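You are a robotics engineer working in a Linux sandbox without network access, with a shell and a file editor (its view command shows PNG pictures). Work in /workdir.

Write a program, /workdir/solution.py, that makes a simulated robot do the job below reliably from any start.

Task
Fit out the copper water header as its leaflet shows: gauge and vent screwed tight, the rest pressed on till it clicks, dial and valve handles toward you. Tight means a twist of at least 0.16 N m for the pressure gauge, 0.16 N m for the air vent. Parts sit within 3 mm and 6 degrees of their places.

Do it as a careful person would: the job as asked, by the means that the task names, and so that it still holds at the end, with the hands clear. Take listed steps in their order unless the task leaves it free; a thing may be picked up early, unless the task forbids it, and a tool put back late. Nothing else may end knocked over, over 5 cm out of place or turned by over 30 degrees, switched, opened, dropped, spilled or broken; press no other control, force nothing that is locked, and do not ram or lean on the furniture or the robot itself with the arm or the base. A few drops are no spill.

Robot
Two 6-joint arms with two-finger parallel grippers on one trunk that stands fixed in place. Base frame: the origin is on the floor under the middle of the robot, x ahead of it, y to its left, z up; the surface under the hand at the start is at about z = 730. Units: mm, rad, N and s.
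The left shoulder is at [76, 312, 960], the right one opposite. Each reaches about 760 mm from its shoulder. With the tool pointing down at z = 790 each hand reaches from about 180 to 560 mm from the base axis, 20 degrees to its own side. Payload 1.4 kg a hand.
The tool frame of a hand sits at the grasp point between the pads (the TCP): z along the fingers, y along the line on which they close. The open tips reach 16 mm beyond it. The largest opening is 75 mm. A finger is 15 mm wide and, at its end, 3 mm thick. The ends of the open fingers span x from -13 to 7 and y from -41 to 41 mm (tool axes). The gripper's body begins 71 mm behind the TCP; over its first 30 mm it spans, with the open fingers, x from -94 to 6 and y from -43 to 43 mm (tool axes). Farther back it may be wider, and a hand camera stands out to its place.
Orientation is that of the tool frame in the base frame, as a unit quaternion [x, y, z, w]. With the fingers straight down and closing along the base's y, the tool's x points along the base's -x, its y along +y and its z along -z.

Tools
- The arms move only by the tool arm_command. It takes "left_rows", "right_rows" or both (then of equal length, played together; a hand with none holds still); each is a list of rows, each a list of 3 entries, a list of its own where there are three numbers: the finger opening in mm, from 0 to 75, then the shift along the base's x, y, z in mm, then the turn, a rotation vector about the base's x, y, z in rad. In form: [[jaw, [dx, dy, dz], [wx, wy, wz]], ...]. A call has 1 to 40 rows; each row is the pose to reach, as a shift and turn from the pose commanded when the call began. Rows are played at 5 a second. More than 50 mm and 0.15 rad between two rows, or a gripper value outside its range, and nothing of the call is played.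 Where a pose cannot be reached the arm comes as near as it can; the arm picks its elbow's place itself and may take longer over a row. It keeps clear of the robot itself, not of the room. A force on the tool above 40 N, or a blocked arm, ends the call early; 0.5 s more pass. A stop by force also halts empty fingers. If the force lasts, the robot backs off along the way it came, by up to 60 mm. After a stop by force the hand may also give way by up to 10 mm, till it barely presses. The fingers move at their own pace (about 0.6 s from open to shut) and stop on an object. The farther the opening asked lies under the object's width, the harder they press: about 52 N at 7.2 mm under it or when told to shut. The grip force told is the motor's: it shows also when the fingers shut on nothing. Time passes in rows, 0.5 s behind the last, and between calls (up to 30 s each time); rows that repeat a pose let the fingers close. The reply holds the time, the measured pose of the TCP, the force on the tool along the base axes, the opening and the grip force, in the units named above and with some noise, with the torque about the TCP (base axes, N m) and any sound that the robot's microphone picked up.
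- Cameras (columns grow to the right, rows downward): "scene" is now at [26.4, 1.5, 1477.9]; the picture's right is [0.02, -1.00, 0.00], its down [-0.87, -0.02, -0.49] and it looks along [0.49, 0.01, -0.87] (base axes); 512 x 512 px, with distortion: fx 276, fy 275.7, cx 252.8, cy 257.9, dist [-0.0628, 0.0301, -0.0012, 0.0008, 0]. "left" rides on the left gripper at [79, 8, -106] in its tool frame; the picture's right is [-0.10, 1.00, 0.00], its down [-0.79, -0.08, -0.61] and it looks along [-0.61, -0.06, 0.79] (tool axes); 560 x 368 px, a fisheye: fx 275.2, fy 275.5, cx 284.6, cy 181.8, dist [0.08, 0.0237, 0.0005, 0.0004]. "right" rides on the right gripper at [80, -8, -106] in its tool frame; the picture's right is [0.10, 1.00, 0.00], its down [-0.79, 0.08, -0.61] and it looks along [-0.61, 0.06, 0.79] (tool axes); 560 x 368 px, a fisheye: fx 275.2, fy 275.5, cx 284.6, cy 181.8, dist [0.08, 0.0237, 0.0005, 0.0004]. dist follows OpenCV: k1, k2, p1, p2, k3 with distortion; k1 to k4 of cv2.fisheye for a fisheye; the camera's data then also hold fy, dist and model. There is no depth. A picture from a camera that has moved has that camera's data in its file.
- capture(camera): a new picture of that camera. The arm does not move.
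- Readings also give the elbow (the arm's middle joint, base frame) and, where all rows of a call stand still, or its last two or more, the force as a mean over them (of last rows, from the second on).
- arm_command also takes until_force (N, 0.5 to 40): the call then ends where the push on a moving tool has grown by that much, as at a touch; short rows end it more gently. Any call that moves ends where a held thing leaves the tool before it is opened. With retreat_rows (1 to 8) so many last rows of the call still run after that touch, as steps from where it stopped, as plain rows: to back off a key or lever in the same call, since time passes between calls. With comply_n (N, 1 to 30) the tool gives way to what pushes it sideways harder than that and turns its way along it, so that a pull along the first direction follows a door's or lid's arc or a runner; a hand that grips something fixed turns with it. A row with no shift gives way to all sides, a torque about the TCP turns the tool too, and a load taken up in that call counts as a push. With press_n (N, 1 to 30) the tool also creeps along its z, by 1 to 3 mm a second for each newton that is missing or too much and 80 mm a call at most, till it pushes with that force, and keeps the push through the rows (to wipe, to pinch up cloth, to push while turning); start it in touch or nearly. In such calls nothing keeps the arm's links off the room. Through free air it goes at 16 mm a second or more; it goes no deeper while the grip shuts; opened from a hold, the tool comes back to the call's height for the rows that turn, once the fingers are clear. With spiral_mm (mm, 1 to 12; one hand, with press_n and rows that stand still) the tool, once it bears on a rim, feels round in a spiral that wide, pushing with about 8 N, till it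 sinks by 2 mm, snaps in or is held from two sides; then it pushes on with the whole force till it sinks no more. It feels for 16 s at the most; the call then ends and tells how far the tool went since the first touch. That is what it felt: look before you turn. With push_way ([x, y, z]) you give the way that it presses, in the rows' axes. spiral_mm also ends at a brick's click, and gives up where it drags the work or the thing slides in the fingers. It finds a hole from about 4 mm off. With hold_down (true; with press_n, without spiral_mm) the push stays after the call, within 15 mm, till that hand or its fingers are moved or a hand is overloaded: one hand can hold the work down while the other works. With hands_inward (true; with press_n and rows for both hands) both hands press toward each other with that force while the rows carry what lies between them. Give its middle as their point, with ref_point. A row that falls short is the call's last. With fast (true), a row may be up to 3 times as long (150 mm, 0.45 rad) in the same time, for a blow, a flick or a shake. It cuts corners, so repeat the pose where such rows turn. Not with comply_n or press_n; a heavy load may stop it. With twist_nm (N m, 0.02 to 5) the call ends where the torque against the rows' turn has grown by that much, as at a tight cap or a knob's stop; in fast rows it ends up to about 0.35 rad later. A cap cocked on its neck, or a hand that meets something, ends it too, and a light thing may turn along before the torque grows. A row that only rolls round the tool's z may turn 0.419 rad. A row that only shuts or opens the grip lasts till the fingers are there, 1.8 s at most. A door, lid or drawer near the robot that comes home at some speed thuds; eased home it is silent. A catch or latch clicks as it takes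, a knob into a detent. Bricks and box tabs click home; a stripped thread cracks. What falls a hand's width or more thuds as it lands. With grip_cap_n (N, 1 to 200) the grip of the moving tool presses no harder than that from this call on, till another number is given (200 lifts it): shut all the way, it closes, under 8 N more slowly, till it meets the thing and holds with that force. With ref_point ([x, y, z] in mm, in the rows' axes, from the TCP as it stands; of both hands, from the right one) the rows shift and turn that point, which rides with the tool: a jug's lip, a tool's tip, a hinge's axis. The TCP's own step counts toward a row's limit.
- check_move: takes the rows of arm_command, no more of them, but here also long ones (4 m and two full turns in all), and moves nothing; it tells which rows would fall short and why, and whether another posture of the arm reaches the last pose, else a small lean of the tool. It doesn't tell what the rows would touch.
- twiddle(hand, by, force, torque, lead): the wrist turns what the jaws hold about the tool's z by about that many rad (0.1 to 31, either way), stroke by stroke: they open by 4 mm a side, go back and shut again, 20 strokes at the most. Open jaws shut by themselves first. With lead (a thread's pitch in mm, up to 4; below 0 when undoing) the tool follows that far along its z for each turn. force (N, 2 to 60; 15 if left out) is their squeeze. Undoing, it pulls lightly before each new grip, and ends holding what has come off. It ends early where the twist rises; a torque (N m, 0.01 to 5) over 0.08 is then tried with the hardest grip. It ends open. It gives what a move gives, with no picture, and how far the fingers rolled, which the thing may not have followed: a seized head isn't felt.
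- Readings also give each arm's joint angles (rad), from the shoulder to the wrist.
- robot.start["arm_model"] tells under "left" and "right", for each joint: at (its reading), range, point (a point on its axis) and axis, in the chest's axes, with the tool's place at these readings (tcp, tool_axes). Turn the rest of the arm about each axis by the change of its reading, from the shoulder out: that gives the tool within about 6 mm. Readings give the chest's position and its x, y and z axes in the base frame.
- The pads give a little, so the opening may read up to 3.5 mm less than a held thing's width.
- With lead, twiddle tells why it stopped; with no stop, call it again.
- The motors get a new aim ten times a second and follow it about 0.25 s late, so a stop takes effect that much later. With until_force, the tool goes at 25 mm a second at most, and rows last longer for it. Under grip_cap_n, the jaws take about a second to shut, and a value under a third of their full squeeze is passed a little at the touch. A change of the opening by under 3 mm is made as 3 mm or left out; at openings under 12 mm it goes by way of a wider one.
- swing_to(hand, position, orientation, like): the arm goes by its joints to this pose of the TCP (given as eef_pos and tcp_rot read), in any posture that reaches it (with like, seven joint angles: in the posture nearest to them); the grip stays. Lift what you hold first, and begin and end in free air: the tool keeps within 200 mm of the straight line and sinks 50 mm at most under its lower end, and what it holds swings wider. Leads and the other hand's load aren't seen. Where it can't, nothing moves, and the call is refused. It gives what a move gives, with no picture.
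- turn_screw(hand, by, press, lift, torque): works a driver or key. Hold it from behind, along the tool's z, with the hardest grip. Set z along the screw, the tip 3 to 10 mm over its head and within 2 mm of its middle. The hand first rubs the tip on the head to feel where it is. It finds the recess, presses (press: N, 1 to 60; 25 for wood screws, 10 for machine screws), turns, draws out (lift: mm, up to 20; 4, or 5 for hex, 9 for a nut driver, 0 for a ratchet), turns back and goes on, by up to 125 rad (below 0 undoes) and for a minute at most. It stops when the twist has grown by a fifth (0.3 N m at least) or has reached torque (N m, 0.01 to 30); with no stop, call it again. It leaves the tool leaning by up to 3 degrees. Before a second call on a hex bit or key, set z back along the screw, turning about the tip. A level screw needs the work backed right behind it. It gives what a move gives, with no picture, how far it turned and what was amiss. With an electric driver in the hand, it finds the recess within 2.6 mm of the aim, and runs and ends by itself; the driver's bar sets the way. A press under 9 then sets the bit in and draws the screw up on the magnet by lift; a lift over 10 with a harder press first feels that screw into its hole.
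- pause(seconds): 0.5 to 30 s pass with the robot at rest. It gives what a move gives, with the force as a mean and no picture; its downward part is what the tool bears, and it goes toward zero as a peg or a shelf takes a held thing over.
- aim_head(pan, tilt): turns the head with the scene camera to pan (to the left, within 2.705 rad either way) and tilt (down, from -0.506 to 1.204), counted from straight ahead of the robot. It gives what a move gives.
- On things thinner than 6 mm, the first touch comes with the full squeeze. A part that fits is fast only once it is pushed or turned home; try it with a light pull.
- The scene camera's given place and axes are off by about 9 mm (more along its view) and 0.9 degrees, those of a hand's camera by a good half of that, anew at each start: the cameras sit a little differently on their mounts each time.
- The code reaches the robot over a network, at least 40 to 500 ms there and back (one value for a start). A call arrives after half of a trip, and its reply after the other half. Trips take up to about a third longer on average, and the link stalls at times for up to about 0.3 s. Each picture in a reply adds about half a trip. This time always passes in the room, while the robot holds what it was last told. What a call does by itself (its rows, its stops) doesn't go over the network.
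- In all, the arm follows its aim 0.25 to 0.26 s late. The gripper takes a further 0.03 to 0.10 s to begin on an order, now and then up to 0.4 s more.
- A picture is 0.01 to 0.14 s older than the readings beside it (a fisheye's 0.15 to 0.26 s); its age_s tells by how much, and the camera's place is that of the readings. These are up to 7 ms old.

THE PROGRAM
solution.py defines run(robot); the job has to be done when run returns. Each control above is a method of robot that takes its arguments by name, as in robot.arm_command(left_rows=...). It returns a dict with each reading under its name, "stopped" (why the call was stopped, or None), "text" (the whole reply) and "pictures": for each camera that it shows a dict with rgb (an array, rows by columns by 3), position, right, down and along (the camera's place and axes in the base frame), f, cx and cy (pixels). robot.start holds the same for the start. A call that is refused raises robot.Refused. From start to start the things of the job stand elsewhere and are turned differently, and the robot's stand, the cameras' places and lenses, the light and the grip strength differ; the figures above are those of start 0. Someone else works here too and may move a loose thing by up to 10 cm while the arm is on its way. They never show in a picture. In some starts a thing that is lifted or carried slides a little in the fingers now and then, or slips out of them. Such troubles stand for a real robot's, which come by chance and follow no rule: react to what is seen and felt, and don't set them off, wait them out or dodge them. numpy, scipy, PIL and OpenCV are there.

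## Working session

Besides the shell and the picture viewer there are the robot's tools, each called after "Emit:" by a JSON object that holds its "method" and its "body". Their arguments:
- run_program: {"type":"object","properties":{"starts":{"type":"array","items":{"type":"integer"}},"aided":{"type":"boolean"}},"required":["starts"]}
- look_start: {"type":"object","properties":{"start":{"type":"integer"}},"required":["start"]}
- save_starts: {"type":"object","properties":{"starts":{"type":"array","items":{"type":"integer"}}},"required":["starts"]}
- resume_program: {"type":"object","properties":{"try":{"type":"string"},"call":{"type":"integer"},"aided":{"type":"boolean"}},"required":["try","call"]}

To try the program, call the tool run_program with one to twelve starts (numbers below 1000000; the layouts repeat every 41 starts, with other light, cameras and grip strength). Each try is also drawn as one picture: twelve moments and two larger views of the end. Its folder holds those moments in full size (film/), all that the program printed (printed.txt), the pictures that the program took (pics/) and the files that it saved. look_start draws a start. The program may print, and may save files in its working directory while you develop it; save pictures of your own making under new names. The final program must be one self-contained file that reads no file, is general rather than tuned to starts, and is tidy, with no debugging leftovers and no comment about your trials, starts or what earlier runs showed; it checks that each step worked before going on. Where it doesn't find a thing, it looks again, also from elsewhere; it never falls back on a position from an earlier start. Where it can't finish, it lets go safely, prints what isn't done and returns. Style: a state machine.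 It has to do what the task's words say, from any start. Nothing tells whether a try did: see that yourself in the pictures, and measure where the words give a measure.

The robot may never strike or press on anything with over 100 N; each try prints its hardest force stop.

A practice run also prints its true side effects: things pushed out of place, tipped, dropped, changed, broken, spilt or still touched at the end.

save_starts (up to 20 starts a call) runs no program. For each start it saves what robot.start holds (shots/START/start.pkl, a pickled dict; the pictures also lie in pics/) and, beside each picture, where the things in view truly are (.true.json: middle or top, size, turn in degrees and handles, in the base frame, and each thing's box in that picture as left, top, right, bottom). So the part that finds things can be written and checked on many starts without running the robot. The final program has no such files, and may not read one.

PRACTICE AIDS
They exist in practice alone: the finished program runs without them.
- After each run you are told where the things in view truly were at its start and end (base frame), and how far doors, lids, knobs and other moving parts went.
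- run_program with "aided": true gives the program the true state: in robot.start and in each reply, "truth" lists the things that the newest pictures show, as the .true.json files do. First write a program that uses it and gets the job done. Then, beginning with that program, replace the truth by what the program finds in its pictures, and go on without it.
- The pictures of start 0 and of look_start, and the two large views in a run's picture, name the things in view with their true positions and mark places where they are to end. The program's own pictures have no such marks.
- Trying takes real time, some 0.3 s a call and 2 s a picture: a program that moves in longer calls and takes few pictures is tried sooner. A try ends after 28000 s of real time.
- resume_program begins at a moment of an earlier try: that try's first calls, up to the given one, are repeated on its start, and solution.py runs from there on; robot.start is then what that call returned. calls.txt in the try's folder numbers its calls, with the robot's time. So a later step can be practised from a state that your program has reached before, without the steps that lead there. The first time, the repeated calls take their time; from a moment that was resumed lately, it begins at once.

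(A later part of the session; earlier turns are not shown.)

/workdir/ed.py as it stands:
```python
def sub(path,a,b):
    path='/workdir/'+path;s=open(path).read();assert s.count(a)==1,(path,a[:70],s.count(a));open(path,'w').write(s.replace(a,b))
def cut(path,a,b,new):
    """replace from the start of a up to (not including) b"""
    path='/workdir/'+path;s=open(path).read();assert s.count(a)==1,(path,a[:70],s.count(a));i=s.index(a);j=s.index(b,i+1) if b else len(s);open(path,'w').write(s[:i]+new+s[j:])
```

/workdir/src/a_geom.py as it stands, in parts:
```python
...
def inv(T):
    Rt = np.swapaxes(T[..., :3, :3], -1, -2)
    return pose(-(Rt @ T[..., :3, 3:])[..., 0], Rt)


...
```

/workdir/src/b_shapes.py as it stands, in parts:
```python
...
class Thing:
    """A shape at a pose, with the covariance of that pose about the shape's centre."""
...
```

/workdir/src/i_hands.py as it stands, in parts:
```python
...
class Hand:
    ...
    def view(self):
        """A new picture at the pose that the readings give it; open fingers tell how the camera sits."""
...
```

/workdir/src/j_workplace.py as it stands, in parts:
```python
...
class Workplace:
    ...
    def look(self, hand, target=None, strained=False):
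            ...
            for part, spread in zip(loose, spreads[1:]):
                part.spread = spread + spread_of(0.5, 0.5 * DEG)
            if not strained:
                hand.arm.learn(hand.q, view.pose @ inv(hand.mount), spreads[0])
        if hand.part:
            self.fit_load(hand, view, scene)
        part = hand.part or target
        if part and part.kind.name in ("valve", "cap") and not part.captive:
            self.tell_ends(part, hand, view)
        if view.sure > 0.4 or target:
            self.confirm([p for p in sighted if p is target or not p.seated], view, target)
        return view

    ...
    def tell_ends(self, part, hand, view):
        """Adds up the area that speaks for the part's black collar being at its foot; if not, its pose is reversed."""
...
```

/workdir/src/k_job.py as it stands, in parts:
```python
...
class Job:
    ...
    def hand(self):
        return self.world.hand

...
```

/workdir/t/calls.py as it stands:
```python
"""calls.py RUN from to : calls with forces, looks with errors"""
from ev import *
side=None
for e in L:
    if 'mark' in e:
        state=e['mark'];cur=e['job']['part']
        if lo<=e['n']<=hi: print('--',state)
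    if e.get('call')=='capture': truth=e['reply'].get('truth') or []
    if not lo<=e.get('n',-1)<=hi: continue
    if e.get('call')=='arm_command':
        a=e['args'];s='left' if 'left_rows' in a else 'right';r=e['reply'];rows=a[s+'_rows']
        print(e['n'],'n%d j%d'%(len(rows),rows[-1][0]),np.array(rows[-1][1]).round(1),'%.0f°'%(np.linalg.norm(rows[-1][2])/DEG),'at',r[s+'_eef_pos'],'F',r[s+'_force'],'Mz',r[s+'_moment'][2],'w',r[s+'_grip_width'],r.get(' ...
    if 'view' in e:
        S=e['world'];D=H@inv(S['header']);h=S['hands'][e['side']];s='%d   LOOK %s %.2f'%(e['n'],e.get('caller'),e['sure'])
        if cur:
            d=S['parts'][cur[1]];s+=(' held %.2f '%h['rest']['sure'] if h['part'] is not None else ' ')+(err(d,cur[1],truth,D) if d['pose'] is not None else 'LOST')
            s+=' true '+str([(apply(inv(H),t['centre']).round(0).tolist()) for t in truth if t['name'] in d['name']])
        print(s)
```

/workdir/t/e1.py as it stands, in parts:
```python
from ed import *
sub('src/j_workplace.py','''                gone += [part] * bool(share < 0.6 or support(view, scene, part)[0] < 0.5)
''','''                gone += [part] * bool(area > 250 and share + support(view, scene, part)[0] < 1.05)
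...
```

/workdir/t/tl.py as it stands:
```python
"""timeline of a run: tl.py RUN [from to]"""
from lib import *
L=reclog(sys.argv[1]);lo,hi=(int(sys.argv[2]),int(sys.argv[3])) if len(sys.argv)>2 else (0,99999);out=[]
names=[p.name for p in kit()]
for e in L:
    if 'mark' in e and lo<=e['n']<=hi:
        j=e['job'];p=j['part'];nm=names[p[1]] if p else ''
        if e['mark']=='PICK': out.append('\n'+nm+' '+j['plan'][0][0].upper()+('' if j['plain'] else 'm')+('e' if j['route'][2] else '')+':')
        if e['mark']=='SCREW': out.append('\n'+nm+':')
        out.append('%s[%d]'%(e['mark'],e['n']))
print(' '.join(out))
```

```bash
cd /workdir; cat src/k_job.py
```

```text
# --------------------------------------------------------------------------
# The job: a state machine.  Each state's method does one step, checks it and names the next state.
# --------------------------------------------------------------------------

State = Enum("State", "ORIENT SURVEY CHOOSE SEEK PICK CARRY PUT_DOWN SET_ON PRESS PUSH_HOME SCREW UNSCREW CHECK "
                      "INSPECT RECOVER LAY_DOWN FINISH DONE")

MOST_EFFORTS, MOST_SEARCHES, MOST_GOES, MOST_TROUBLES = 24, 3, 5, 60
THREAD, THREAD_LEAD = 8 * np.pi, 1.5 / (2 * np.pi)  # rad from a thread's start to its end, and mm for each
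TIGHT = 0.4  # N m over the free thread's torque: well above the 0.16 asked for, as the reading holds some friction.
# The aims at a socket and at a stub, in mm away from the camera and across; the wrist yields outward under a load.
SOCKET_PECKS = [[0, 0], [1.5, 0], [-1.5, 0], [0, 1.5], [0, -1.5], [3, 0], [-3, 0]]
STUB_PECKS = [[-1, 0], [-2.8, 0], [-1, 2], [-1, -2], [1, 0], [-4.5, 0], [3, 0]]


class Wrench:
    """The hand that turns a threaded part from above, stroke by stroke: in (sense -1) or out (sense 1)."""

    def __init__(self, world, part, sense):
        self.jaw, height = (70, 57) if part.kind.name == "gauge" else (46, 52)
        self.part, self.sense, self.centre = part, sense, apply(world.place(part), height * EZ)
        ranges = {s: stroke_range(hand.arm, world.room(part), self.centre, self.jaw) for s, hand in world.hands.items()}
        side = min(ranges, key=ranges.get)
        cost, self.lean, *ends = ranges[side]
        if not np.isfinite(cost):
            raise Trouble("no arm can turn the %s" % part.name)
        self.hand, (self.first, self.last) = world.take(side), ends[::-sense]
        self.at = self.start()

    @property
    def scope(self):
        """The angle that is left of this stroke."""
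        return self.sense * (self.last - self.at)

    def start(self):
        """The azimuth at which a stroke begins; the gauge can only be taken by its faces or across its rim."""
        wait = (self.sense * (heading(self.part.pose[:3, 0]) - self.first) + DEG) % (np.pi / 2) - DEG
        return self.first + self.sense * wait * (not self.part.kind.round)

    def tools(self, azimuths, dip=0.0):
        rise = np.clip(THREAD - self.part.turned, 0, THREAD) * THREAD_LEAD
        return turning_tool(self.centre + (rise - dip) * EZ, azimuths, self.lean)

    def sweep(self, to, dip=0.0, torque=None):
        azimuths = np.linspace(self.at, to, 2 + int(abs(to - self.at) / 0.12))[1:]
        return self.hand.stroke(self.tools(azimuths, dip), torque)

    def grip(self):
        self.hand.grip(0)
        if self.hand.width < 15:
            raise Trouble("the fingers didn't get the %s" % self.part.name)

    def turn(self, angle, dip=0.0, torque=None):
        """Turns the part by an angle, aiming dip below it; tells whether it did before the torque had grown so much."""
        part, before = self.part, self.hand.tool
        whole = self.sweep(self.at + self.sense * angle, dip, torque)
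        angle = self.sense * angle if whole else rotvec_of(self.hand.tool @ inv(before))[2]
        self.at, part.turned = self.at + angle, part.turned - angle
        part.pose = nudge(angle * THREAD_LEAD * EZ, angle * EZ, self.centre) @ part.pose
        return whole

    def go_back(self):
        """Opens the fingers and brings them to the start of the next stroke."""
        self.hand.relax()
        self.hand.grip(self.jaw)
        self.sweep(self.start())
        self.at = self.start()
        self.hand.settle(self.tools(self.at), 1.3)
        self.part.spread = spread_of(0.3, [0.3 * DEG, 0.3 * DEG, 4 * DEG])


class Job:
    def __init__(self, robot):
        self.world = Workplace(robot)
        self.part = self.route = self.goal = self.plan = None
        self.width, self.plain = 0.0, False
        self.troubles = self.fumbles = self.inspections = 0

    @property
    def hand(self):
        return self.world.hand

    def open_parts(self):
        """The parts that are still to be fitted and haven't been given up."""
        def hopeful(p):
            return p.efforts < MOST_EFFORTS and (p.pose is not None or p.searches < MOST_SEARCHES)

        return [p for p in self.world.parts
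                if not p.fitted and hopeful(p) and (p.base is None or hopeful(p.base) or p.base.seated and p.base.fast)]

    # ---- seeing what there is

    def orient(self):
        """Parks the arms and finds the header with the head's camera."""
        world = self.world
        world.take(None)
        ahead = world.robot.start["head pan, tilt"][0]
        for tilt, pan in zip(*grid([0.95, 0.75], ahead + np.array([0, 0.6, -0.6, 1.2, -1.2]))):
            view = world.head_view(pan, float(tilt))
            header = world.spot_header(view)
            if header and abs(heading(header.centre) - pan) > 0.2:
                view = world.head_view(heading(header.centre))
                header = world.spot_header(view)
            if header:
                world.anchor(header, view)
                return State.SURVEY
        print("The header was not found.")
        return State.FINISH

    def survey(self):
        """Looks the bench over and finds the parts, those that are easiest to tell first."""
        world = self.world
        views = world.sweep()
        world.fit_leaflet(views, (20, 12, 7, 4, 2))
        for part in 2 * sorted(world.parts, key=lambda p: ["valve", "pipe", "vent", "gauge", "cap"].index(p.kind.name)):
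            if part.pose is None:
                world.find(part, views)
        return State.CHOOSE

    def seek(self):
        """Looks for a lost part: from two sides where it may be and where it was last, then all over the bench."""
        world, part, views = self.world, self.part, []
        part.searches += 1
        for point in [p for p in (part.suspect, part.last) if p is not None]:
            upright = world.at_home(part, point - part.shape.centre[2] * EZ)
            for distance in (280.0, 210.0):
                views += world.look_at(point if upright else np.append(point[:2], BENCH_Z + 15),
                                       [view.eye for view in views], distance=distance)
            if world.find(part, views, point):
                break
        else:
            views += world.sweep([view.eye for view in views] + [world.header.centre + 300 * EZ] * (part.searches > 1))
            for lost in world.parts:
                if lost.pose is None:
                    world.find(lost, views)
        if part.pose is not None:
            part.searches, part.efforts = 0, part.efforts + 1
        return State.CHOOSE

    # ---- planning

    def picks(self, part, room, play=PLAY, skew=0.0):
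        """For each arm, the cost and the tool's pose of each grasp of a part where it lies."""
        kind, costs, tools = part.kind, {}, {}
        lift = 45 if kind.name == "pipe" else 30
        for side, hand in self.world.hands.items():
            cost, tool = (a[0] for a in kind_costs(hand.arm, room, kind, part.pose[None], slice(None), lift, play, skew))
            for shunned_side, T in part.shunned:
                apart = np.linalg.norm(tool[:, :3, 3] - T[:3, 3], axis=1) + 40 * np.linalg.norm(rotvec_of(inv(T) @ tool), axis=1)
                cost = cost + (shunned_side == side) * 5 * np.exp(-(apart / 14) ** 2)
            costs[side], tools[side] = cost, tool
        return costs, tools

    def plan_for(self, part, errand=False, limit=np.inf):
        """Tells whether there is a way to bring a part on, and if so makes it the plan."""
        world = self.world
        room, arms = world.room(part), {side: hand.arm for side, hand in world.hands.items()}
        place = part.pose if part.seated else world.place(part)
        route = Route(arms, room, part.kind, place, world.spots(room)[:0 if part.seated else None], errand)
        best = limit
        for play, skew in [(PLAY, 0)] + SHIFTS[:1 if part.seated else None]:
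            costs, tools = self.picks(part, world.room() if skew else room, play, skew)
            cost, side, k = route.first(costs)
            if cost < best:
                best, self.part, self.route = cost, part, route
                self.width, self.plain = part.kind.widths[k], part.kind.plain[k] and not skew
                self.plan = side, tools[side][k], jaw_for(self.width, play), skew
            if best < min(limit, 12):
                break
        return best < limit

    def endangered(self, other, part):
        """Whether another part would be hard to get at once this one stands on the header."""
        world = self.world
        if np.linalg.norm((other.centre - world.place(part)[:3, 3])[:2]) > 220 or other.kind.name == "pipe":
            return False
        later = min(c.min() for c in self.picks(other, world.room(other, [Thing(part.shape, world.place(part))]))[0].values())
        return later > 3.5 and later > 1 + min(c.min() for c in self.picks(other, world.room(other))[0].values())

    def choose(self):
        """Takes up the leaflet's next step; parts that are in its way, or that it would shut in, are moved first."""
        parts = self.open_parts()
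        if not parts:
            return State.INSPECT
        for self.part in parts:
            if self.part.pose is None:
                return State.SEEK
        due = sorted((p for p in parts if p.step == parts[0].step), key=lambda p: not p.seated)
        part = self.part = due[0]
        if part.goes >= MOST_GOES and not part.captive:
            part.unseat()
        if part.seated:
            if part.kind.threaded:
                spoilt = part.fast and (self.world.twist(part) > 0 or part.goes > 1)
                return State.UNSCREW if spoilt else State.SCREW
            if (part.fast or part.goes % 2 == 0) and self.plan_for(part):
                return State.PICK
            part.efforts += 5 * part.fast
            return State.CHOOSE if part.fast else State.PUSH_HOME
        loose = [p for p in parts if not p.seated]
        for limit, part in [(limit, part) for limit in (14, np.inf) for part in due]:
            if self.plan_for(part, limit=limit):
                for other in loose:
                    if other is not part and self.endangered(other, part) and self.plan_for(other, True):
                        break
                return State.PICK
        ends = np.array([due[0].centre, self.world.place(due[0])[:3, 3]])
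        near = {p: np.linalg.norm((ends - p.centre)[:, :2], axis=1).min() for p in loose if p is not due[0]}
        for other in sorted(near, key=near.get):
            if near[other] < 130 and other.kind.name != "pipe" and self.plan_for(other, True):
                return State.PICK
        due[0].efforts += 4
        due[0].lose()
        return State.CHOOSE

    # ---- taking and leaving

    def follow(self, goal):
        """Looks at the part again, and gives the pose that the tool should take now instead of goal."""
        part, before = self.part, self.part.pose
        self.world.look(self.hand, part)
        if part.pose is None or (np.abs(part.miss(before, part.pose)) > np.repeat([12, 20 * DEG], 3)).any():
            raise Trouble("the %s isn't where it was" % part.name)
        return part.motion(before, part.pose) @ goal

    def come_round(self, goal, jaw):
        """Brings the open fingers round the part, guided by their camera; gives the tool's pose there."""
        world, hand, part = self.world, self.hand, self.part
        way = hand.way_out(world.room(), goal, jaw)
        hand.travel(world.room(), pose(way) @ goal, jaw)
        part.spread = part.spread + (not part.seated) * spread_of([2, 2, 0.7], 2 * DEG)
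        for share, tolerance in ((0.35, 3), (0, 1.2)):
            goal = self.follow(goal)
            if not np.isfinite(tool_costs(hand.arm, world.room(part), goal[None], jaw, 10, 2.5)[0]):
                raise Trouble("the fingers have no room round the %s" % part.name)
            hand.settle(pose(share * way) @ goal, tolerance)
        return goal

    def let_go(self, jaw=None):
        """Opens the fingers, draws them off the part and looks at how it stands."""
        world, hand, part = self.world, self.hand, self.part
        hand.grip(jaw or jaw_for(hand.width + 1))
        hand.part, part.spread = None, spread_of([1.5, 1.5, 1], 3 * DEG)
        hand.glide(pose(hand.way_out(world.room(), hand.tool, hand.jaw)) @ hand.tool)
        world.look(hand, part)
        if part.pose is None:
            raise Trouble("the %s isn't where it was left" % part.name)
        world.seat(part)

    def pick(self):
        """Takes hold of the part as planned, and lifts it unless it stands on its place."""
        side, goal, jaw, skew = self.plan
        hand = self.world.take(side)
        part, self.fumbles = self.part, 0
        part.efforts += 1
        part.shunned.append((side, goal))
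        goal = self.come_round(goal, jaw)
        hand.grip(0)
        if not -4.5 < hand.width - self.width < 2.5:
            raise Trouble("the fingers didn't get the %s" % part.name)
        hand.part, hand.clicked = part, False
        hand.grasp = hand.taken = inv(part.pose) @ skewed(goal, -skew, part.pose) @ pose(apply(inv(goal), hand.tool[:3, 3]) * [1, 0, 1])
        if part.seated:
            return State.PRESS
        hand.glide(raised(hand.tool, 45 if part.kind.name == "pipe" else 30), 8)
        self.world.look(hand)
        part.shunned.pop()
        return State.CARRY

    def carry(self):
        """Carries the part over its place, or over a rest on the bench from which it can be taken anew."""
        world, hand, part = self.world, self.hand, self.part
        trusted = self.plain and (hand.sure > 0.4 or part.efforts > 6)
        self.route.room = world.room()
        self.goal, final = self.route.goal(hand.side, hand.grasp, jaw_for(self.width), trusted)
        if self.goal is None:
            return State.LAY_DOWN
        hand.travel(world.room(), raised(self.goal, part.kind.entry + 22 if final else 28) @ hand.grasp)
        self.watch_load()
        return State.SET_ON if final else State.PUT_DOWN

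    def watch_load(self):
        """Looks at the held part, which has to sit in the fingers much as it was thought to."""
        grasp = self.hand.grasp
        self.world.look(self.hand)
        if np.linalg.norm(rotvec_of(inv(grasp) @ self.hand.grasp)) > 8 * DEG:
            raise Trouble("the %s sits otherwise in the fingers" % self.part.name)

    def steer(self, goal, tolerance):
        """Moves the held part to a pose, as far as the readings tell."""
        hand = self.hand
        hand.settle(self.part.motion(hand.held, goal) @ hand.tool, tolerance, 8)

    def put_down(self):
        """Sets the part down on the bench."""
        hand, part = self.hand, self.part
        self.route.tried.append(apply(self.goal, part.kind.middle))
        self.steer(raised(self.goal, 5), 2.5)
        hand.sink(0.5 - part.miss(hand.held, self.goal)[2], 8)
        hand.sink(14, 2.4, TOUCH / 2)
        part.lay(raised(hand.held, part.miss(hand.held, self.goal)[2]), spread_of(2, 3 * DEG))
        if hand.force[2] > TOUCH:
            hand.relax()
        self.let_go()
        return State.CHOOSE

    # ---- fitting

    def bring(self, goal, tolerance):
        """Steers the held part to a pose till a picture shows it there."""
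        for _ in range(5):
            self.steer(goal, tolerance)
            self.watch_load()
            miss = self.part.miss(self.part.pose, goal)
            if np.linalg.norm(miss[:2]) < tolerance and abs(miss[2]) < 2 and np.linalg.norm(miss[3:]) < 1.5 * DEG:
                return
        if np.linalg.norm(miss[:3]) > 3 or np.linalg.norm(miss[3:]) > 3 * DEG:
            raise Trouble("the %s couldn't be steered to its place" % self.part.name)

    def height(self):
        """How far the held part is above its place, by the readings."""
        return self.hand.held[2, 3] + FLEX * self.hand.force[2] - self.world.place(self.part)[2, 3]

    def slide_on(self):
        """Lowers a part that is to be pressed on; tells whether it got past the rim before it met resistance."""
        entry = self.part.kind.entry
        binds = 1 if self.part.kind.name == "cap" else 8
        self.hand.sink(entry + 20, 3.8, TOUCH)
        return self.height() < (entry + binds) / 2

    def start_thread(self):
        """Lowers a threaded part and rubs it round on its socket; tells whether a picture shows it in there."""
        hand, part = self.hand, self.part
        hand.sink(10, 3.5, BUMP)
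        hand.dither(2.0)
        self.world.look(hand, strained=True)
        miss = part.miss(part.pose, self.goal)
        inside = -miss[2] < part.kind.entry - 2.2 and np.linalg.norm(miss[:2]) < 3 and np.linalg.norm(miss[3:]) < 5 * DEG
        return inside and (hand.sure > 0.3 or part.efforts > 6)

    def set_on(self):
        """Lowers the part onto its stub or into its socket; where it meets the rim, it tries a little to the side."""
        world, hand, part = self.world, self.hand, self.part
        threaded, above = part.kind.threaded, raised(self.goal, part.kind.entry + 4)
        away = spin(EZ, heading(self.goal[:3, 3] - apply(hand.tool, CAMERA)))
        for peck in SOCKET_PECKS if threaded else STUB_PECKS:
            self.bring(pose(apply(away, [*peck, 0])) @ above, 0.75 if threaded else 1.2)
            if self.start_thread() if threaded else self.slide_on():
                break
            hand.relax()
            hand.glide(raised(hand.tool, max(part.kind.entry + 6 - self.height(), 5)), 4)
            self.watch_load()
        else:
            raise Trouble("the %s didn't go in" % part.name)
        part.seated = True
        if not threaded:
            return State.PRESS
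        hand.relax()
        part.pose = raised(self.goal, THREAD * THREAD_LEAD)
        self.let_go()
        return State.CHOOSE

    def straighten(self):
        """Sets the held part upright, with its handle to the front: clicked on, it still has some play."""
        world, hand, part = self.world, self.hand, self.part
        pivot = world.place(part.base or part)[:3, 3]
        for _ in range(5):
            world.look(hand, strained=True)
            sway, twist = world.sway(part, True), world.twist(part)
            if np.linalg.norm(sway) < 1 and abs(twist) < 1.5 * DEG:
                break
            swing = np.clip(np.cross(EZ, sway) / world.lever(part), -1.5 * DEG, 1.5 * DEG)
            hand.push(np.array([0, 0, 0, *swing[:2], np.clip(twist, -0.3, 0.3)]), pivot)

    def press(self):
        """Presses the held part on till it clicks."""
        world, hand, part = self.world, self.hand, self.part
        place = world.place(part)
        if not part.fast:
            part.goes += 1
            part.fast = hand.press(place[:3, 3], self.height() + 12)
        if part.fast and part.kind.name != "cap":
            self.straighten()
        part.pose = raised(place, 0 if part.fast else max(self.height(), 1)) @ spin(EZ, -world.twist(part))
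        self.let_go()
        return State.CHECK

    def push_home(self):
        """Presses a part home from above with the shut fingertips, where a grip on it wouldn't hold."""
        world, part = self.world, self.part
        part.efforts, part.goes = part.efforts + 1, part.goes + 1
        tools = pushing_tools(apply(part.pose, 2 * part.kind.middle))
        costs = {side: tool_costs(hand.arm, world.room(part), tools, 0) + 3 * np.abs(tools[:, 2, 0] + 0.3)
                 for side, hand in world.hands.items()}
        side = min(costs, key=lambda s: costs[s].min())
        if not np.isfinite(costs[side].min()):
            raise Trouble("no arm can push on the %s" % part.name)
        hand, goal = world.take(side), tools[costs[side].argmin()]
        hand.travel(world.room(), raised(goal, 28), 0)
        for rise in (10, 5):
            goal = self.follow(goal)
            hand.settle(raised(goal, rise), 1)
        hand.clicked = False
        hand.sink(15, 3, TOUCH)
        part.fast = hand.press(part.pose[:3, 3], part.pose[2, 3] - world.place(part)[2, 3] + 16)
        if part.fast:
            part.pose = raised(part.pose, world.place(part)[2, 3] - part.pose[2, 3])
        hand.glide(raised(goal, 25), 6)
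        part.spread = spread_of([1.5, 1.5, 1], 2 * DEG)
        world.look(hand)
        return State.CHECK

    def check(self):
        """Judges the part that was just fitted; a valve's handle is seen best from the front."""
        world, part = self.world, self.part
        if part.fast and part.kind.name == "valve":
            part.spread = spread_of(0.7, [DEG, DEG, 5 * DEG])
            world.look_at(part.centre, distance=190.0, frontal=True)
        lax = part.kind.threaded or part.efforts > 10
        self.judge(part, *((5 * DEG, 2.6) if lax else (3 * DEG, 2.0)), close=True)
        return State.CHOOSE

    def judge(self, part, most_twist, most_sway, close=False):
        """Counts a part as fitted if it is fast on its place and faces the right way; a pipe has to stand straight."""
        twist = self.world.twist(part)
        sway = np.linalg.norm(self.world.sway(part, close)) if part.base else 0
        part.fitted = part.seated and part.fast and abs(twist) < most_twist and sway < most_sway
        if part.fitted:
            part.pose = self.world.place(part) @ spin(EZ, -twist)
        elif part.fast:
            part.efforts += 3

    def screw(self):
        """Turns a threaded part down till it is tight; at first it bears on it, so that the thread takes at once."""
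        part = self.part
        part.efforts += 1
        wrench, free, most = Wrench(self.world, part, -1), [], max(THREAD, part.turned) + 2 * np.pi
        self.come_round(wrench.tools(wrench.at), wrench.jaw)
        while not self.tighten(wrench, free):
            if part.turned > most:
                raise Trouble("the %s doesn't get tight" % part.name)
            wrench.go_back()
            self.follow(wrench.tools(wrench.at))
        self.hand.relax()
        part.fast, part.goes = True, part.goes + 1
        part.pose = self.world.place(part) @ spin(EZ, -self.world.twist(part))
        self.let_go(wrench.jaw)
        return State.CHECK

    def tighten(self, wrench, free):
        """One stroke, in small steps near the thread's end; free gathers the free thread's torques."""
        hand, part = self.hand, self.part
        dip, loaded, careful = 0 if part.captive else 4.5, 0.0, False
        wrench.grip()
        if dip:
            wrench.turn(0, dip)
        while wrench.scope > DEG:
            easy = THREAD - 50 * DEG - part.turned
            careful = careful or easy < 3 * DEG
            step = min(wrench.scope, 2.5 * DEG if careful else easy)
            whole = wrench.turn(step, dip, None if careful else 0.5)
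            if whole and not careful:
                free.append(hand.moment[2])
            torque = hand.moment[2] - (np.median(free) if free else 0.1)
            loaded = (loaded + step) * (careful and torque > TIGHT / 2)
            if careful and (torque > TIGHT or loaded > 20 * DEG):
                return True
            careful = careful or not whole
        return False

    def unscrew(self):
        """Undoes a part whose thread ends with the dial the wrong way, so that it can be set in anew."""
        part = self.part
        part.efforts += 1
        wrench = Wrench(self.world, part, 1)
        self.come_round(wrench.tools(wrench.at), wrench.jaw)
        while True:
            wrench.grip()
            wrench.turn(min(wrench.scope, part.turned + 30 * DEG))
            if part.turned < -25 * DEG:
                break
            wrench.go_back()
            self.follow(wrench.tools(wrench.at))
        self.hand.relax()
        part.unseat()
        self.let_go(wrench.jaw)
        return State.CHOOSE

    # ---- the end, and what goes wrong

    def inspect(self):
        """Looks the header over; a part that is missing or faces the wrong way is taken up again."""
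        world, views = self.world, []
        self.inspections += 1
        for y in (110, -110):
            views += world.look_at(apply(world.header.pose, [0, y, 90]), distance=260.0, frontal=True)
        views = [view for view in views if view.sure > 0.4]
        for part in world.parts:
            if part.fitted and views:
                part.pose, part.spread = world.place(part), world.play(part)
                refine(views, world.scene(), [part], (4, 3, 2))
                share, area = np.array([view.agreement(world.scene(), part) for view in views]).T
                self.judge(part, 5.2 * DEG, 2.3)
                if area.sum() > 400 and share @ area < 0.3 * area.sum():
                    part.lose()
        return State.CHOOSE if self.open_parts() and self.inspections < 3 else State.FINISH

    def recover(self):
        """After a trouble: takes the strain off; a loose part in the hand is carried on, anything else let go."""
        world, hand = self.world, self.hand
        hand.relax()
        if hand.part and not hand.part.seated:
            self.fumbles += 1
            self.plain = self.plain and self.fumbles < 2
            if self.fumbles > 3:
                return State.LAY_DOWN
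            if world.room().clearance(hand.arm, hand.q, hand.width, hand.load) < 12:
                hand.glide(raised(hand.tool, 20), 6)
            world.look(hand)
            return State.CARRY
        if hand.part or hand.jaw == 0 and hand.width > 6:
            hand.part = None
            hand.grip(jaw_for(hand.width))
        if world.room().clearance(hand.arm, hand.q, hand.width) < 12:
            hand.glide(pose(hand.way_out(world.room(), hand.tool, hand.width)) @ hand.tool, 8)
        return State.CHOOSE if self.part else State.SURVEY if world.header else State.ORIENT

    def lay_down(self):
        """Lowers a part that can't be brought anywhere till it touches something, and lets it go there."""
        hand, part = self.hand, self.part
        part.efforts += 2
        try:
            hand.sink(hand.headroom(self.world.room()), 4, TOUCH)
            hand.relax()
        finally:
            part.pose, hand.part = hand.held, None
        self.let_go()
        return State.CHOOSE

    def finish(self):
        """Lets go, parks the arms and tells what isn't done."""
        world = self.world
        try:
            if self.hand.part and not self.hand.part.seated:
                self.lay_down()
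            self.recover()
            world.take(None)
        except (Trouble, world.robot.Refused) as trouble:
            print("The arms are not parked: %s." % trouble)
        left = [part.name for part in world.parts if not part.fitted]
        print("Not done: %s." % ", ".join(left) if left else "The header is fitted out.")
        return State.DONE

    def step(self, state):
        try:
            return getattr(self, state.name.lower())()
        except (Trouble, self.world.robot.Refused) as trouble:
            print("%s: %s." % (state.name, trouble))
            self.troubles += 1
            return State.RECOVER if self.troubles < MOST_TROUBLES else State.FINISH


def run(robot):
    job, state = Job(robot), State.ORIENT
    while state is not State.DONE:
        state = job.step(state)
```

```bash
cd /workdir; cat src/i_hands.py; cat src/c_things.py
```

```text
# --------------------------------------------------------------------------
# A hand: its moves, its grip and its camera.
# --------------------------------------------------------------------------

PARKED = np.array([-1.65, -0.1, 1.75, 1.3, np.pi / 2, 0.0])
NO_LOAD = np.empty((0, 4))
TOUCH, BUMP, PRESS_LIMIT = 7.0, 11.0, 33.0  # N upward on the tool
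FLEX = 0.35  # mm that the reading sinks beyond the tool for each N


class Trouble(Exception):
    """A step didn't work out; the text tells how."""


class Hand:
    """Poses here are true ones, as far as the arm's geometry is known, unless they are called readings.

    The aim is the reading at which the arm would be free of strain."""

    def __init__(self, robot, side):
        self.robot, self.side, self.arm = robot, side, Arm(side)
        self.q = self.part = self.grasp = self.taken = None
        self.clicked, self.sure = False, 0.0
        self.read(robot.start)
        self.aim, self.jaw = self.reading, min(self.width, OPEN)
        mount = inv(self.reading) @ stated_pose(robot.start["pictures"][side])
        self.fingers = Thing(finger_shape(self.width), inv(mount), spread_of(4.5, 0.4 * DEG))

    def read(self, reply):
        side, before = self.side, self.q
        axes = forward(side, np.delete(reply[side + "_joint angles"], 2))[:3, :3]
        self.reading = pose(reply[side + "_eef_pos"], axes)
        self.q = inverse(side, self.reading)[0]
        self.width = reply[side + "_grip_width"]
        self.force, self.moment = np.array(reply[side + "_force"]), np.array(reply[side + "_moment"])
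        self.clicked |= any(sound in str(reply.get("heard")) for sound in ("snap", "click"))
        if before is not None:
            self.arm.moved(np.abs(self.q - before).max())

    @property
    def tool(self):
        return self.arm.tool(self.q)

    @property
    def level(self):
        """The height that the tool would read if it bore no load."""
        return self.reading[2, 3] + FLEX * self.force[2]

    @property
    def mount(self):
        return inv(self.fingers.pose)

    @property
    def held(self):
        """The pose of the part in the fingers."""
        return self.tool @ inv(self.grasp)

    @property
    def load(self):
        return self.part.kind.load(self.grasp) if self.part else NO_LOAD

    # ---- rows

    def play(self, readings, **options):
        """Sends the aim through these readings; tells whether it got to the last one without a stop."""
        readings = np.vstack([line(a, b, 46, 0.14) for a, b in zip([self.aim, *readings], readings)])
        while len(readings):
            moves = difference(readings[:40], self.aim, self.aim[:3, 3])
            count = max(1, int(np.cumprod(np.linalg.norm(moves[:, 3:], axis=1) < 2.6).sum()))
            rows = [[float(self.jaw), m[:3].tolist(), m[3:].tolist()] for m in moves[:count]]
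            reply = self.robot.arm_command(**{self.side + "_rows": rows}, **options)
            self.read(reply)
            self.aim, readings = readings[count - 1], readings[count:]
            stopped = reply["stopped"] or any("out of reach" in key for key in reply)
            if stopped:
                strain = lag(self.side, self.q, self.reading[:3, 3], self.force, self.moment)
                self.aim = forward(self.side, self.q - strain)
            if self.part and self.jaw == 0 and self.width < 6:
                part, self.part = self.part, None
                part.pose = self.held
                part.lose()
                raise Trouble("the %s slipped out of the fingers" % part.name)
            if stopped:
                return False
        return True

    def run(self, readings):
        if not self.play(np.array(readings)):
            raise Trouble("the %s hand was stopped" % self.side)

    def readings_for(self, poses):
        q, room = self.arm.solve(poses)
        if room.min() < -0.01:
            raise Trouble("a pose is out of the %s arm's reach" % self.side)
        return forward(self.side, q)

    def grip(self, jaw):
        self.jaw = jaw
        self.play(np.array([self.aim] * 2))

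    # ---- moves through free air

    def glide(self, goal, step=12.0):
        """Goes straight to a pose, so many mm a row."""
        self.aim = self.reading
        self.run(self.readings_for(np.array([*line(self.tool, goal, step, step / 200), goal])))
        if abs(self.force[2]) > BUMP:
            raise Trouble("the %s hand met something" % self.side)

    def settle(self, goal, tolerance, step=12.0):
        """Glides on, against the joints' friction, till the readings put the tool at the goal."""
        for _ in range(5):
            self.glide(goal, step)
            miss = goal[:3, 3] - self.tool[:3, 3]
            if np.linalg.norm(miss * [1, 1, 0.7]) < tolerance:
                break

    def travel(self, room, goal, jaw=None):
        """Goes to a posture, or a pose, by a free way, and sets the opening on it."""
        q = goal if goal.ndim == 1 else inverse(self.side, self.readings_for(goal))[0]
        jaw = self.jaw if jaw is None else jaw
        opening = self.width if self.part else max(jaw, self.jaw)
        for margin in (18, 9, 4):
            corners = plan_path(self.arm, room, self.q, q, opening, self.load, margin)
            if corners:
                break
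        else:
            raise Trouble("no free way was found for the %s arm" % self.side)
        legs = [between(self.side, a, b, 22 if self.part else 36) for a, b in zip([self.q] + corners, corners)]
        self.jaw, self.aim = jaw, self.reading
        self.run(forward(self.side, np.vstack(legs + [q] * 2)))

    def way_out(self, room, start, jaw):
        """The best straight way, up to 45 mm long, on which the open fingers leave a pose or come to it."""
        back, front, steps = -start[:3, 2], start[:3, 0], np.array([7, 15, 28, 45])
        ways = unit(np.array([back + EZ, back, EZ, back + front, EZ + front / 2, EZ - front / 2]))
        q, ok = self.arm.solve(pose(ways[:, None] * steps[:, None]) @ start)
        gaps = np.minimum.accumulate(np.where(ok > 0.01, room.clearance(self.arm, q, jaw), -99), 1)[:, 2:]
        way, length = np.unravel_index(np.argmax(np.minimum(gaps, 3) + [0, 1.5]), gaps.shape)
        return ways[way] * steps[2 + length]

    def headroom(self, room):
        """How far the hand itself can sink."""
        q, ok = self.arm.solve(pose(np.outer(-np.arange(2, 300, 2), EZ)) @ self.tool)
        return 2 * np.cumprod((ok > 0) & (room.clearance(self.arm, q, self.width) > 1)).sum()

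    # ---- moves in touch with something

    def push(self, move, centre=None):
        """Moves the aim by a [shift, turn], wherever the tool has got to."""
        centre = self.aim[:3, 3] if centre is None else centre + self.reading[:3, 3] - self.tool[:3, 3]
        self.run([nudge(move[:3], move[3:], centre) @ self.aim] * 2)

    def relax(self):
        self.play(np.array([*line(self.aim, self.reading, 8, 0.05), self.reading]))

    def sink(self, depth, step=4.0, touch=np.inf):
        """Lowers the tool on its plumb line by a depth, or till it bears a force; tells whether it bears that."""
        start, count = self.tool, max(1, int(np.ceil(depth / step)))
        for _ in range(count):
            if self.force[2] > touch or self.clicked:
                return True
            drift = difference(start, self.tool, self.tool[:3, 3])
            self.push(np.array([*np.clip(0.8 * drift[:2], -1.2, 1.2), -depth / count, *(0.5 * drift[3:])]))
        return self.force[2] > touch or self.clicked

    def dither(self, radius):
        """Rubs the tool round in a widening spiral and comes back to its middle."""
        share = np.sqrt(np.arange(1, 25) / 24)
        shifts = radius * share[:, None] * (turn(np.outer(6 * np.pi * share, EZ)) @ EX)
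        self.run([*(pose(shifts) @ self.aim), self.aim])

    def bear_down(self, plumb, point, force):
        """Pushes straight down at a point with this force, while the tool keeps to a reading's plumb line.

        The wrist is far softer than the arm: a mere shift of the aim would push sideways too."""
        q = inverse(self.side, raised(plumb, self.level - FLEX * force - plumb[2, 3]))[0]
        strain = lag(self.side, q, point, force * EZ)
        aims = q - strain * np.array([[1, 1, 1, share, share, share] for share in np.linspace(1, 0, 9)])
        free = (np.minimum(aims - JOINT_LOW, JOINT_HIGH - aims).min(1) > 0.03) & (body_gap(self.side, aims, 30) > 8)
        aim = forward(self.side, aims[free.argmax() if free.any() else -1])
        return self.play(np.array([*line(self.aim, aim, 12, 0.06), aim]))

    def press(self, point, way):
        """Pushes down at a point, harder and harder, till something clicks or the tool has gone a way."""
        plumb, point = self.reading, point + self.reading[:3, 3] - self.tool[:3, 3]
        floor, force = self.level - way, 6.0
        for _ in range(18):
            force = min(max(self.force[2] + 2.5, force + 1.5), PRESS_LIMIT)
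            if self.clicked or self.level < floor or not self.bear_down(plumb, point, force):
                break
        for force in (max(self.force[2] / 2, 4), 3, 0):
            self.bear_down(plumb, point, force)
        return self.clicked

    def stroke(self, poses, torque=None):
        """Runs through the poses of a stroke; tells whether it ended before the torque had grown by so much."""
        readings = self.readings_for(poses)[[*range(len(poses)), -1]]
        if torque:
            return self.play(readings, twist_nm=torque)
        self.run(readings)
        return True

    # ---- the camera

    def view(self):
        """A new picture at the pose that the readings give it; open fingers tell how the camera sits."""
        view = View(self.robot.capture(camera=self.side)["pictures"][self.side], np.eye(4))
        fingers = self.fingers
        fingers.shape = finger_shape(round(self.width, 1))
        if not self.part and self.width > 55 and fingers.spread[0, 0] > 0.02:
            reaches = (24, 16, 10, 6, 3, 2, 2) if fingers.spread[0, 0] > 4 else (3, 2)
            fingers.spread = refine([view], [fingers], [fingers], reaches)[0] + spread_of(0.1, 0.03 * DEG)
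        view.pose, view.spread, view.pivot = self.tool @ self.mount, self.arm.doubt(self.q), fingers.pose[:3, 3]
        view.riders = [Thing(fingers.shape, fingers.pose)]
        if self.part:
            view.riders.append(Thing(self.part.shape, fingers.pose @ inv(self.grasp)))
        return view
# --------------------------------------------------------------------------
# The kit.  A part's frame sits at its lower end, z along it, x toward its handle or dial.
# The header's frame sits on the bench under its middle, y toward the gauge's end.
# --------------------------------------------------------------------------

BENCH_Z = 730.0
STUB_TOP, SOCKET_TOP = 81.0, 65.0


def collet(material):
    return [Cone(0, 1, 12.9, 12.9, material, ends=((8.2, BORE), None)), Cone(1, 5.5, 13, 13, BLACK)]


def threaded_foot():
    return [Cone(0, 11, 5.6, 5.6, BRASS), hexagon(11, 23, 18, BRASS)]


def valve_shape(colour):
    return Shape(collet(colour) + [
        Cone(5.5, 22, 12.9, 12.9, colour), Cone(22, 42, 12.6, 12.6, BRASS),
        Cone(42, 64, 12.9, 12.9, colour, ends=(None, (8.2, BORE))),
        Cone(12, 18.5, 3, 3, BRASS, pose([0, 0, 32], frame_along(EX, EZ))),
        rounded_box((18, 23), (-5, 5), (16, 48), 1.3, colour)])


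def pipe_shape(colour):
    return Shape([Cone(0, 90, 7.7, 7.7, colour, ends=((5.7, BORE), (5.7, BORE)))])


def cap_shape():
    return Shape(collet(BRASS) + [Cone(5.5, 26.8, 12.9, 12.9, BRASS), Cone(26.8, 30, 12.9, 10, BRASS)])


def vent_shape():
    return Shape(threaded_foot() + [Cone(23, 26, 13, 15.8, BRASS), Cone(26, 60, 15.8, 15.8, BRASS),
                                    Cone(60, 63, 15.8, 13, BRASS), Cone(63, 72, 4.6, 4.6, RED)])


def gauge_shape():
    case = pose([0, 0, 51], frame_along(EX, EZ))
    return Shape(threaded_foot() + [
        Cone(23, 29, 5, 5, BRASS), Cone(-11, -9.5, 22.3, 23.8, BLACK, case), Cone(-9.5, 9.5, 23.8, 23.8, BLACK, case),
        Cone(9.5, 11, 23.8, 22.5, BLACK, case, (None, (21.9, DIAL)))])


def header_shape():
    solids = [Cone(-213, 213, 14.1, 14.1, COPPER, pose([0, 0, 33.1], frame_along(EY)))]
    for y in range(-125, 126, 50):
        at = pose([0, y, 0])
        solids += [Cone(38, 53, 10.4, 10.4, COPPER, at), Cone(53, 55, 10.4, 8.4, COPPER, at),
                   Cone(55, STUB_TOP - 1, 7.7, 7.7, COPPER, at), Cone(STUB_TOP - 1, STUB_TOP, 7.7, 6.7, COPPER, at)]
    for side in (1, -1):
        solids += [Cone(38, SOCKET_TOP, 11.9, 11.9, BRASS, pose([0, 190 * side, 0]), (None, (6.5, BORE))),
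                   rounded_box((-20, 20), (158 * side - 7.2, 158 * side + 7.2), (12, 49.7), 1.5, BLACK)]
    return Shape(solids)


HEADER = header_shape()
TIMBER = Shape([box((-30, 30), (-225, 225), (0, 14), WOOD), box((-125, 84), (265, 305), (0, 28), WOOD),
                box((-125, 84), (-305, -265), (0, 28), WOOD)])
LEAFLET = Shape([Block([[x + d, y, z] for x, z in ((0, 3), (143, 263)) for y in (-210, 210) for d in (0, 1)], PAPER)])
OTHER_KIT = Shape([box((-118, -92), (392, 418), (0, 15), OTHER), box((-48, -22), (392, 418), (0, 15), OTHER),
                   box((50, 100), (386, 409), (0, 31), OTHER), box((-165, 140), (460, 820), (0, 62), OTHER),
                   Block([[x, y, z] for x, z in ((195, 0), (338, 265), (390, 0)) for y in (370, 795)], OTHER)])
BENCH_LOW, BENCH_HIGH = np.array([-222.0, -350.0]), np.array([480.0, 868.0])
PLATE = Shape([box((-100, 156), (-436, 436), (790, 860), ROBOT)])
```

```bash
cd /workdir; cat > /tmp/e.py <<'EOF'
from ed import *
sub('src/j_workplace.py','''            self.tell_ends(part, hand, view)
        if view.sure > 0.4 or target:''','''            self.tell_ends(part, hand, view)
        if hand.part:
            view.riders.append(Thing(part.shape, inv(view.pose) @ part.pose))
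        if view.sure > 0.4 or target:''')
EOF
PYTHONPATH=. ./py /tmp/e.py; ./py t/tl.py 049_start256 | head -70; ./py t/calls.py 049_start256 195 212
```

```text
ORIENT[0] SURVEY[4] CHOOSE[25] 
pressure gauge Rm: PICK[25] CARRY[33] PUT_DOWN[35] CHOOSE[42] SEEK[42] CHOOSE[47] 
pressure gauge L: PICK[47] CARRY[55] PUT_DOWN[57] CHOOSE[63] SEEK[63] CHOOSE[69] 
pressure gauge L: PICK[69] CARRY[79] SET_ON[81] CHOOSE[95] 
pressure gauge: SCREW[95] CHECK[209] CHOOSE[209] UNSCREW[209] CHOOSE[293] 
pressure gauge L: PICK[293] CARRY[301] SET_ON[303] CHOOSE[326] SEEK[326] CHOOSE[352] SEEK[352] CHOOSE[357] 
pressure gauge: SCREW[357] CHECK[470] CHOOSE[470] UNSCREW[470] CHOOSE[553] 
pressure gauge L: PICK[553] CARRY[561] SET_ON[563] CHOOSE[580] SEEK[580] CHOOSE[584] 
pressure gauge: SCREW[584] CHECK[690] CHOOSE[690] 
air vent Rm: PICK[690] CARRY[699] PUT_DOWN[701] CHOOSE[711] 
air vent R: PICK[711] CARRY[719] SET_ON[721] CHOOSE[744] 
air vent: SCREW[744] CHECK[844] CHOOSE[844] 
outer stop cap R: PICK[844] CARRY[852] SET_ON[854] PRESS[864] CHECK[871] CHOOSE[871] 
inner stop cap R: PICK[871] CARRY[879] SET_ON[881] PRESS[891] CHECK[900] CHOOSE[900] 
orange valve R: PICK[900] CARRY[908] PUT_DOWN[910] RECOVER[916] CHOOSE[917] SEEK[917] CHOOSE[921] 
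orange valve R: PICK[921] CARRY[930] SET_ON[933] PRESS[944] CHECK[955] CHOOSE[957] 
white valve R: PICK[957] CARRY[965] PUT_DOWN[968] CHOOSE[976] SEEK[976] CHOOSE[981] 
white valve R: PICK[981] CARRY[990] SET_ON[992] PRESS[1004] CHECK[1015] CHOOSE[1017] 
blue valve L: PICK[1017] CARRY[1027] PUT_DOWN[1029] CHOOSE[1035] 
blue valve L: PICK[1035] CARRY[1044] SET_ON[1046] PRESS[1055] CHECK[1068] CHOOSE[1070] SEEK[1070] CHOOSE[1075] 
red valve Rm: PICK[1075] CARRY[1083] PUT_DOWN[1085] CHOOSE[1093] 
red valve L: PICK[1093] CARRY[1104] SET_ON[1106] PRESS[1116] CHECK[1127] CHOOSE[1129] 
orange pipe L: PICK[1129] CARRY[1137] SET_ON[1139] PRESS[1164] CHECK[1174] CHOOSE[1174] 
white pipe L: PICK[1174] RECOVER[1176] CHOOSE[1177] SEEK[1177] CHOOSE[1185] 
white pipe L: PICK[1185] RECOVER[1187] CHOOSE[1188] SEEK[1188] CHOOSE[1192] 
white pipe R: PICK[1192] CARRY[1202] SET_ON[1204] PRESS[1218] CHECK[1228] CHOOSE[1228] 
blue pipe L: PICK[1228] CARRY[1239] SET_ON[1241] PRESS[1255] CHECK[1267] CHOOSE[1267] 
red pipe L: PICK[1267] CARRY[1276] SET_ON[1278] PRESS[1291] CHECK[1301] CHOOSE[1301] INSPECT[1301] CHOOSE[1305] SEEK[1305] CHOOSE[1311] 
white pipe R: PICK[1311] PRESS[1317] CHECK[1321] CHOOSE[1321] INSPECT[1321] FINISH[1325] END[1327]
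195 n2 j0 [-0.  0.  0.] 2° at [460.0, 122.2, 845.0] F [-5.1, 1.0, 0.5] Mz 0.2 w 46.9  
196 n2 j0 [-0.  0.  0.] 2° at [459.9, 122.1, 845.5] F [7.7, -3.3, 1.9] Mz 0.13 w 46.9  
197 n2 j0 [-0.  0.  0.] 2° at [459.4, 121.7, 845.3] F [3.6, -2.0, 0.8] Mz 0.17 w 46.9  
198 n2 j0 [-0.  0.  0.] 2° at [459.3, 121.7, 845.2] F [3.6, -1.5, 0.4] Mz 0.19 w 46.9  
199 n2 j0 [-0.  0.  0.] 2° at [459.2, 121.6, 845.2] F [0.4, -0.6, 0.1] Mz 0.21 w 46.9  
200 n2 j0 [-0.  0.  0.] 2° at [459.4, 121.7, 845.2] F [-6.4, 2.3, -0.7] Mz 0.31 w 46.9  
201 n2 j0 [-0.  0.  0.] 2° at [459.4, 122.1, 845.1] F [1.5, -0.7, 0.0] Mz 0.28 w 46.9  
202 n2 j0 [-0.  0. -0.] 2° at [459.5, 122.2, 844.9] F [-7.0, 1.9, 0.6] Mz 0.27 w 46.9  
203 n2 j0 [-0.  0. -0.] 2° at [459.5, 122.5, 845.1] F [1.7, -2.1, 1.4] Mz 0.32 w 46.9  
204 n2 j0 [-0.  0. -0.] 2° at [459.2, 121.8, 844.7] F [0.2, -0.3, 2.5] Mz 0.43 w 46.9  
205 n2 j0 [-0.  0. -0.] 2° at [459.1, 121.4, 845.0] F [-2.2, 2.7, -0.3] Mz 0.87 w 46.9  
206 n3 j0 [-0.7 -1.4  0.8] 5° at [459.5, 122.3, 845.0] F [-5.5, 2.6, -2.6] Mz 0.02 w 46.9  
207 n2 j70 [0. 0. 0.] 0° at [459.3, 122.7, 845.1] F [-0.5, -1.3, -0.5] Mz -0.01 w 69.9  
208 n5 j70 [ 0.5  0.4 45. ] 0° at [462.1, 122.3, 889.3] F [-5.3, 1.5, -0.9] Mz 0.03 w 69.9  
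209   LOOK let_go 0.85 [-0.3   0.15 -1.25] tilt 0.5/0.0 yaw -0.7 foot 55 true [[0.0, 190.0, 93.0]]
-- CHECK
-- CHOOSE
-- UNSCREW
210 n16 j70 [-3.2  3.5 -2.4] 91° at [457.9, 125.8, 887.7] F [2.9, -0.7, -0.1] Mz 0.01 w 69.9  
211   LOOK follow 0.90 [-0.11  0.21 -1.58] tilt 0.7/0.0 yaw -0.1 foot 55 true [[0.0, 190.0, 93.0]]
212 n4 j70 [  1.3  -1.6 -29.7] 0° at [459.7, 124.3, 859.7] F [0.8, -0.7, 1.1] Mz 0.01 w 69.9  
```

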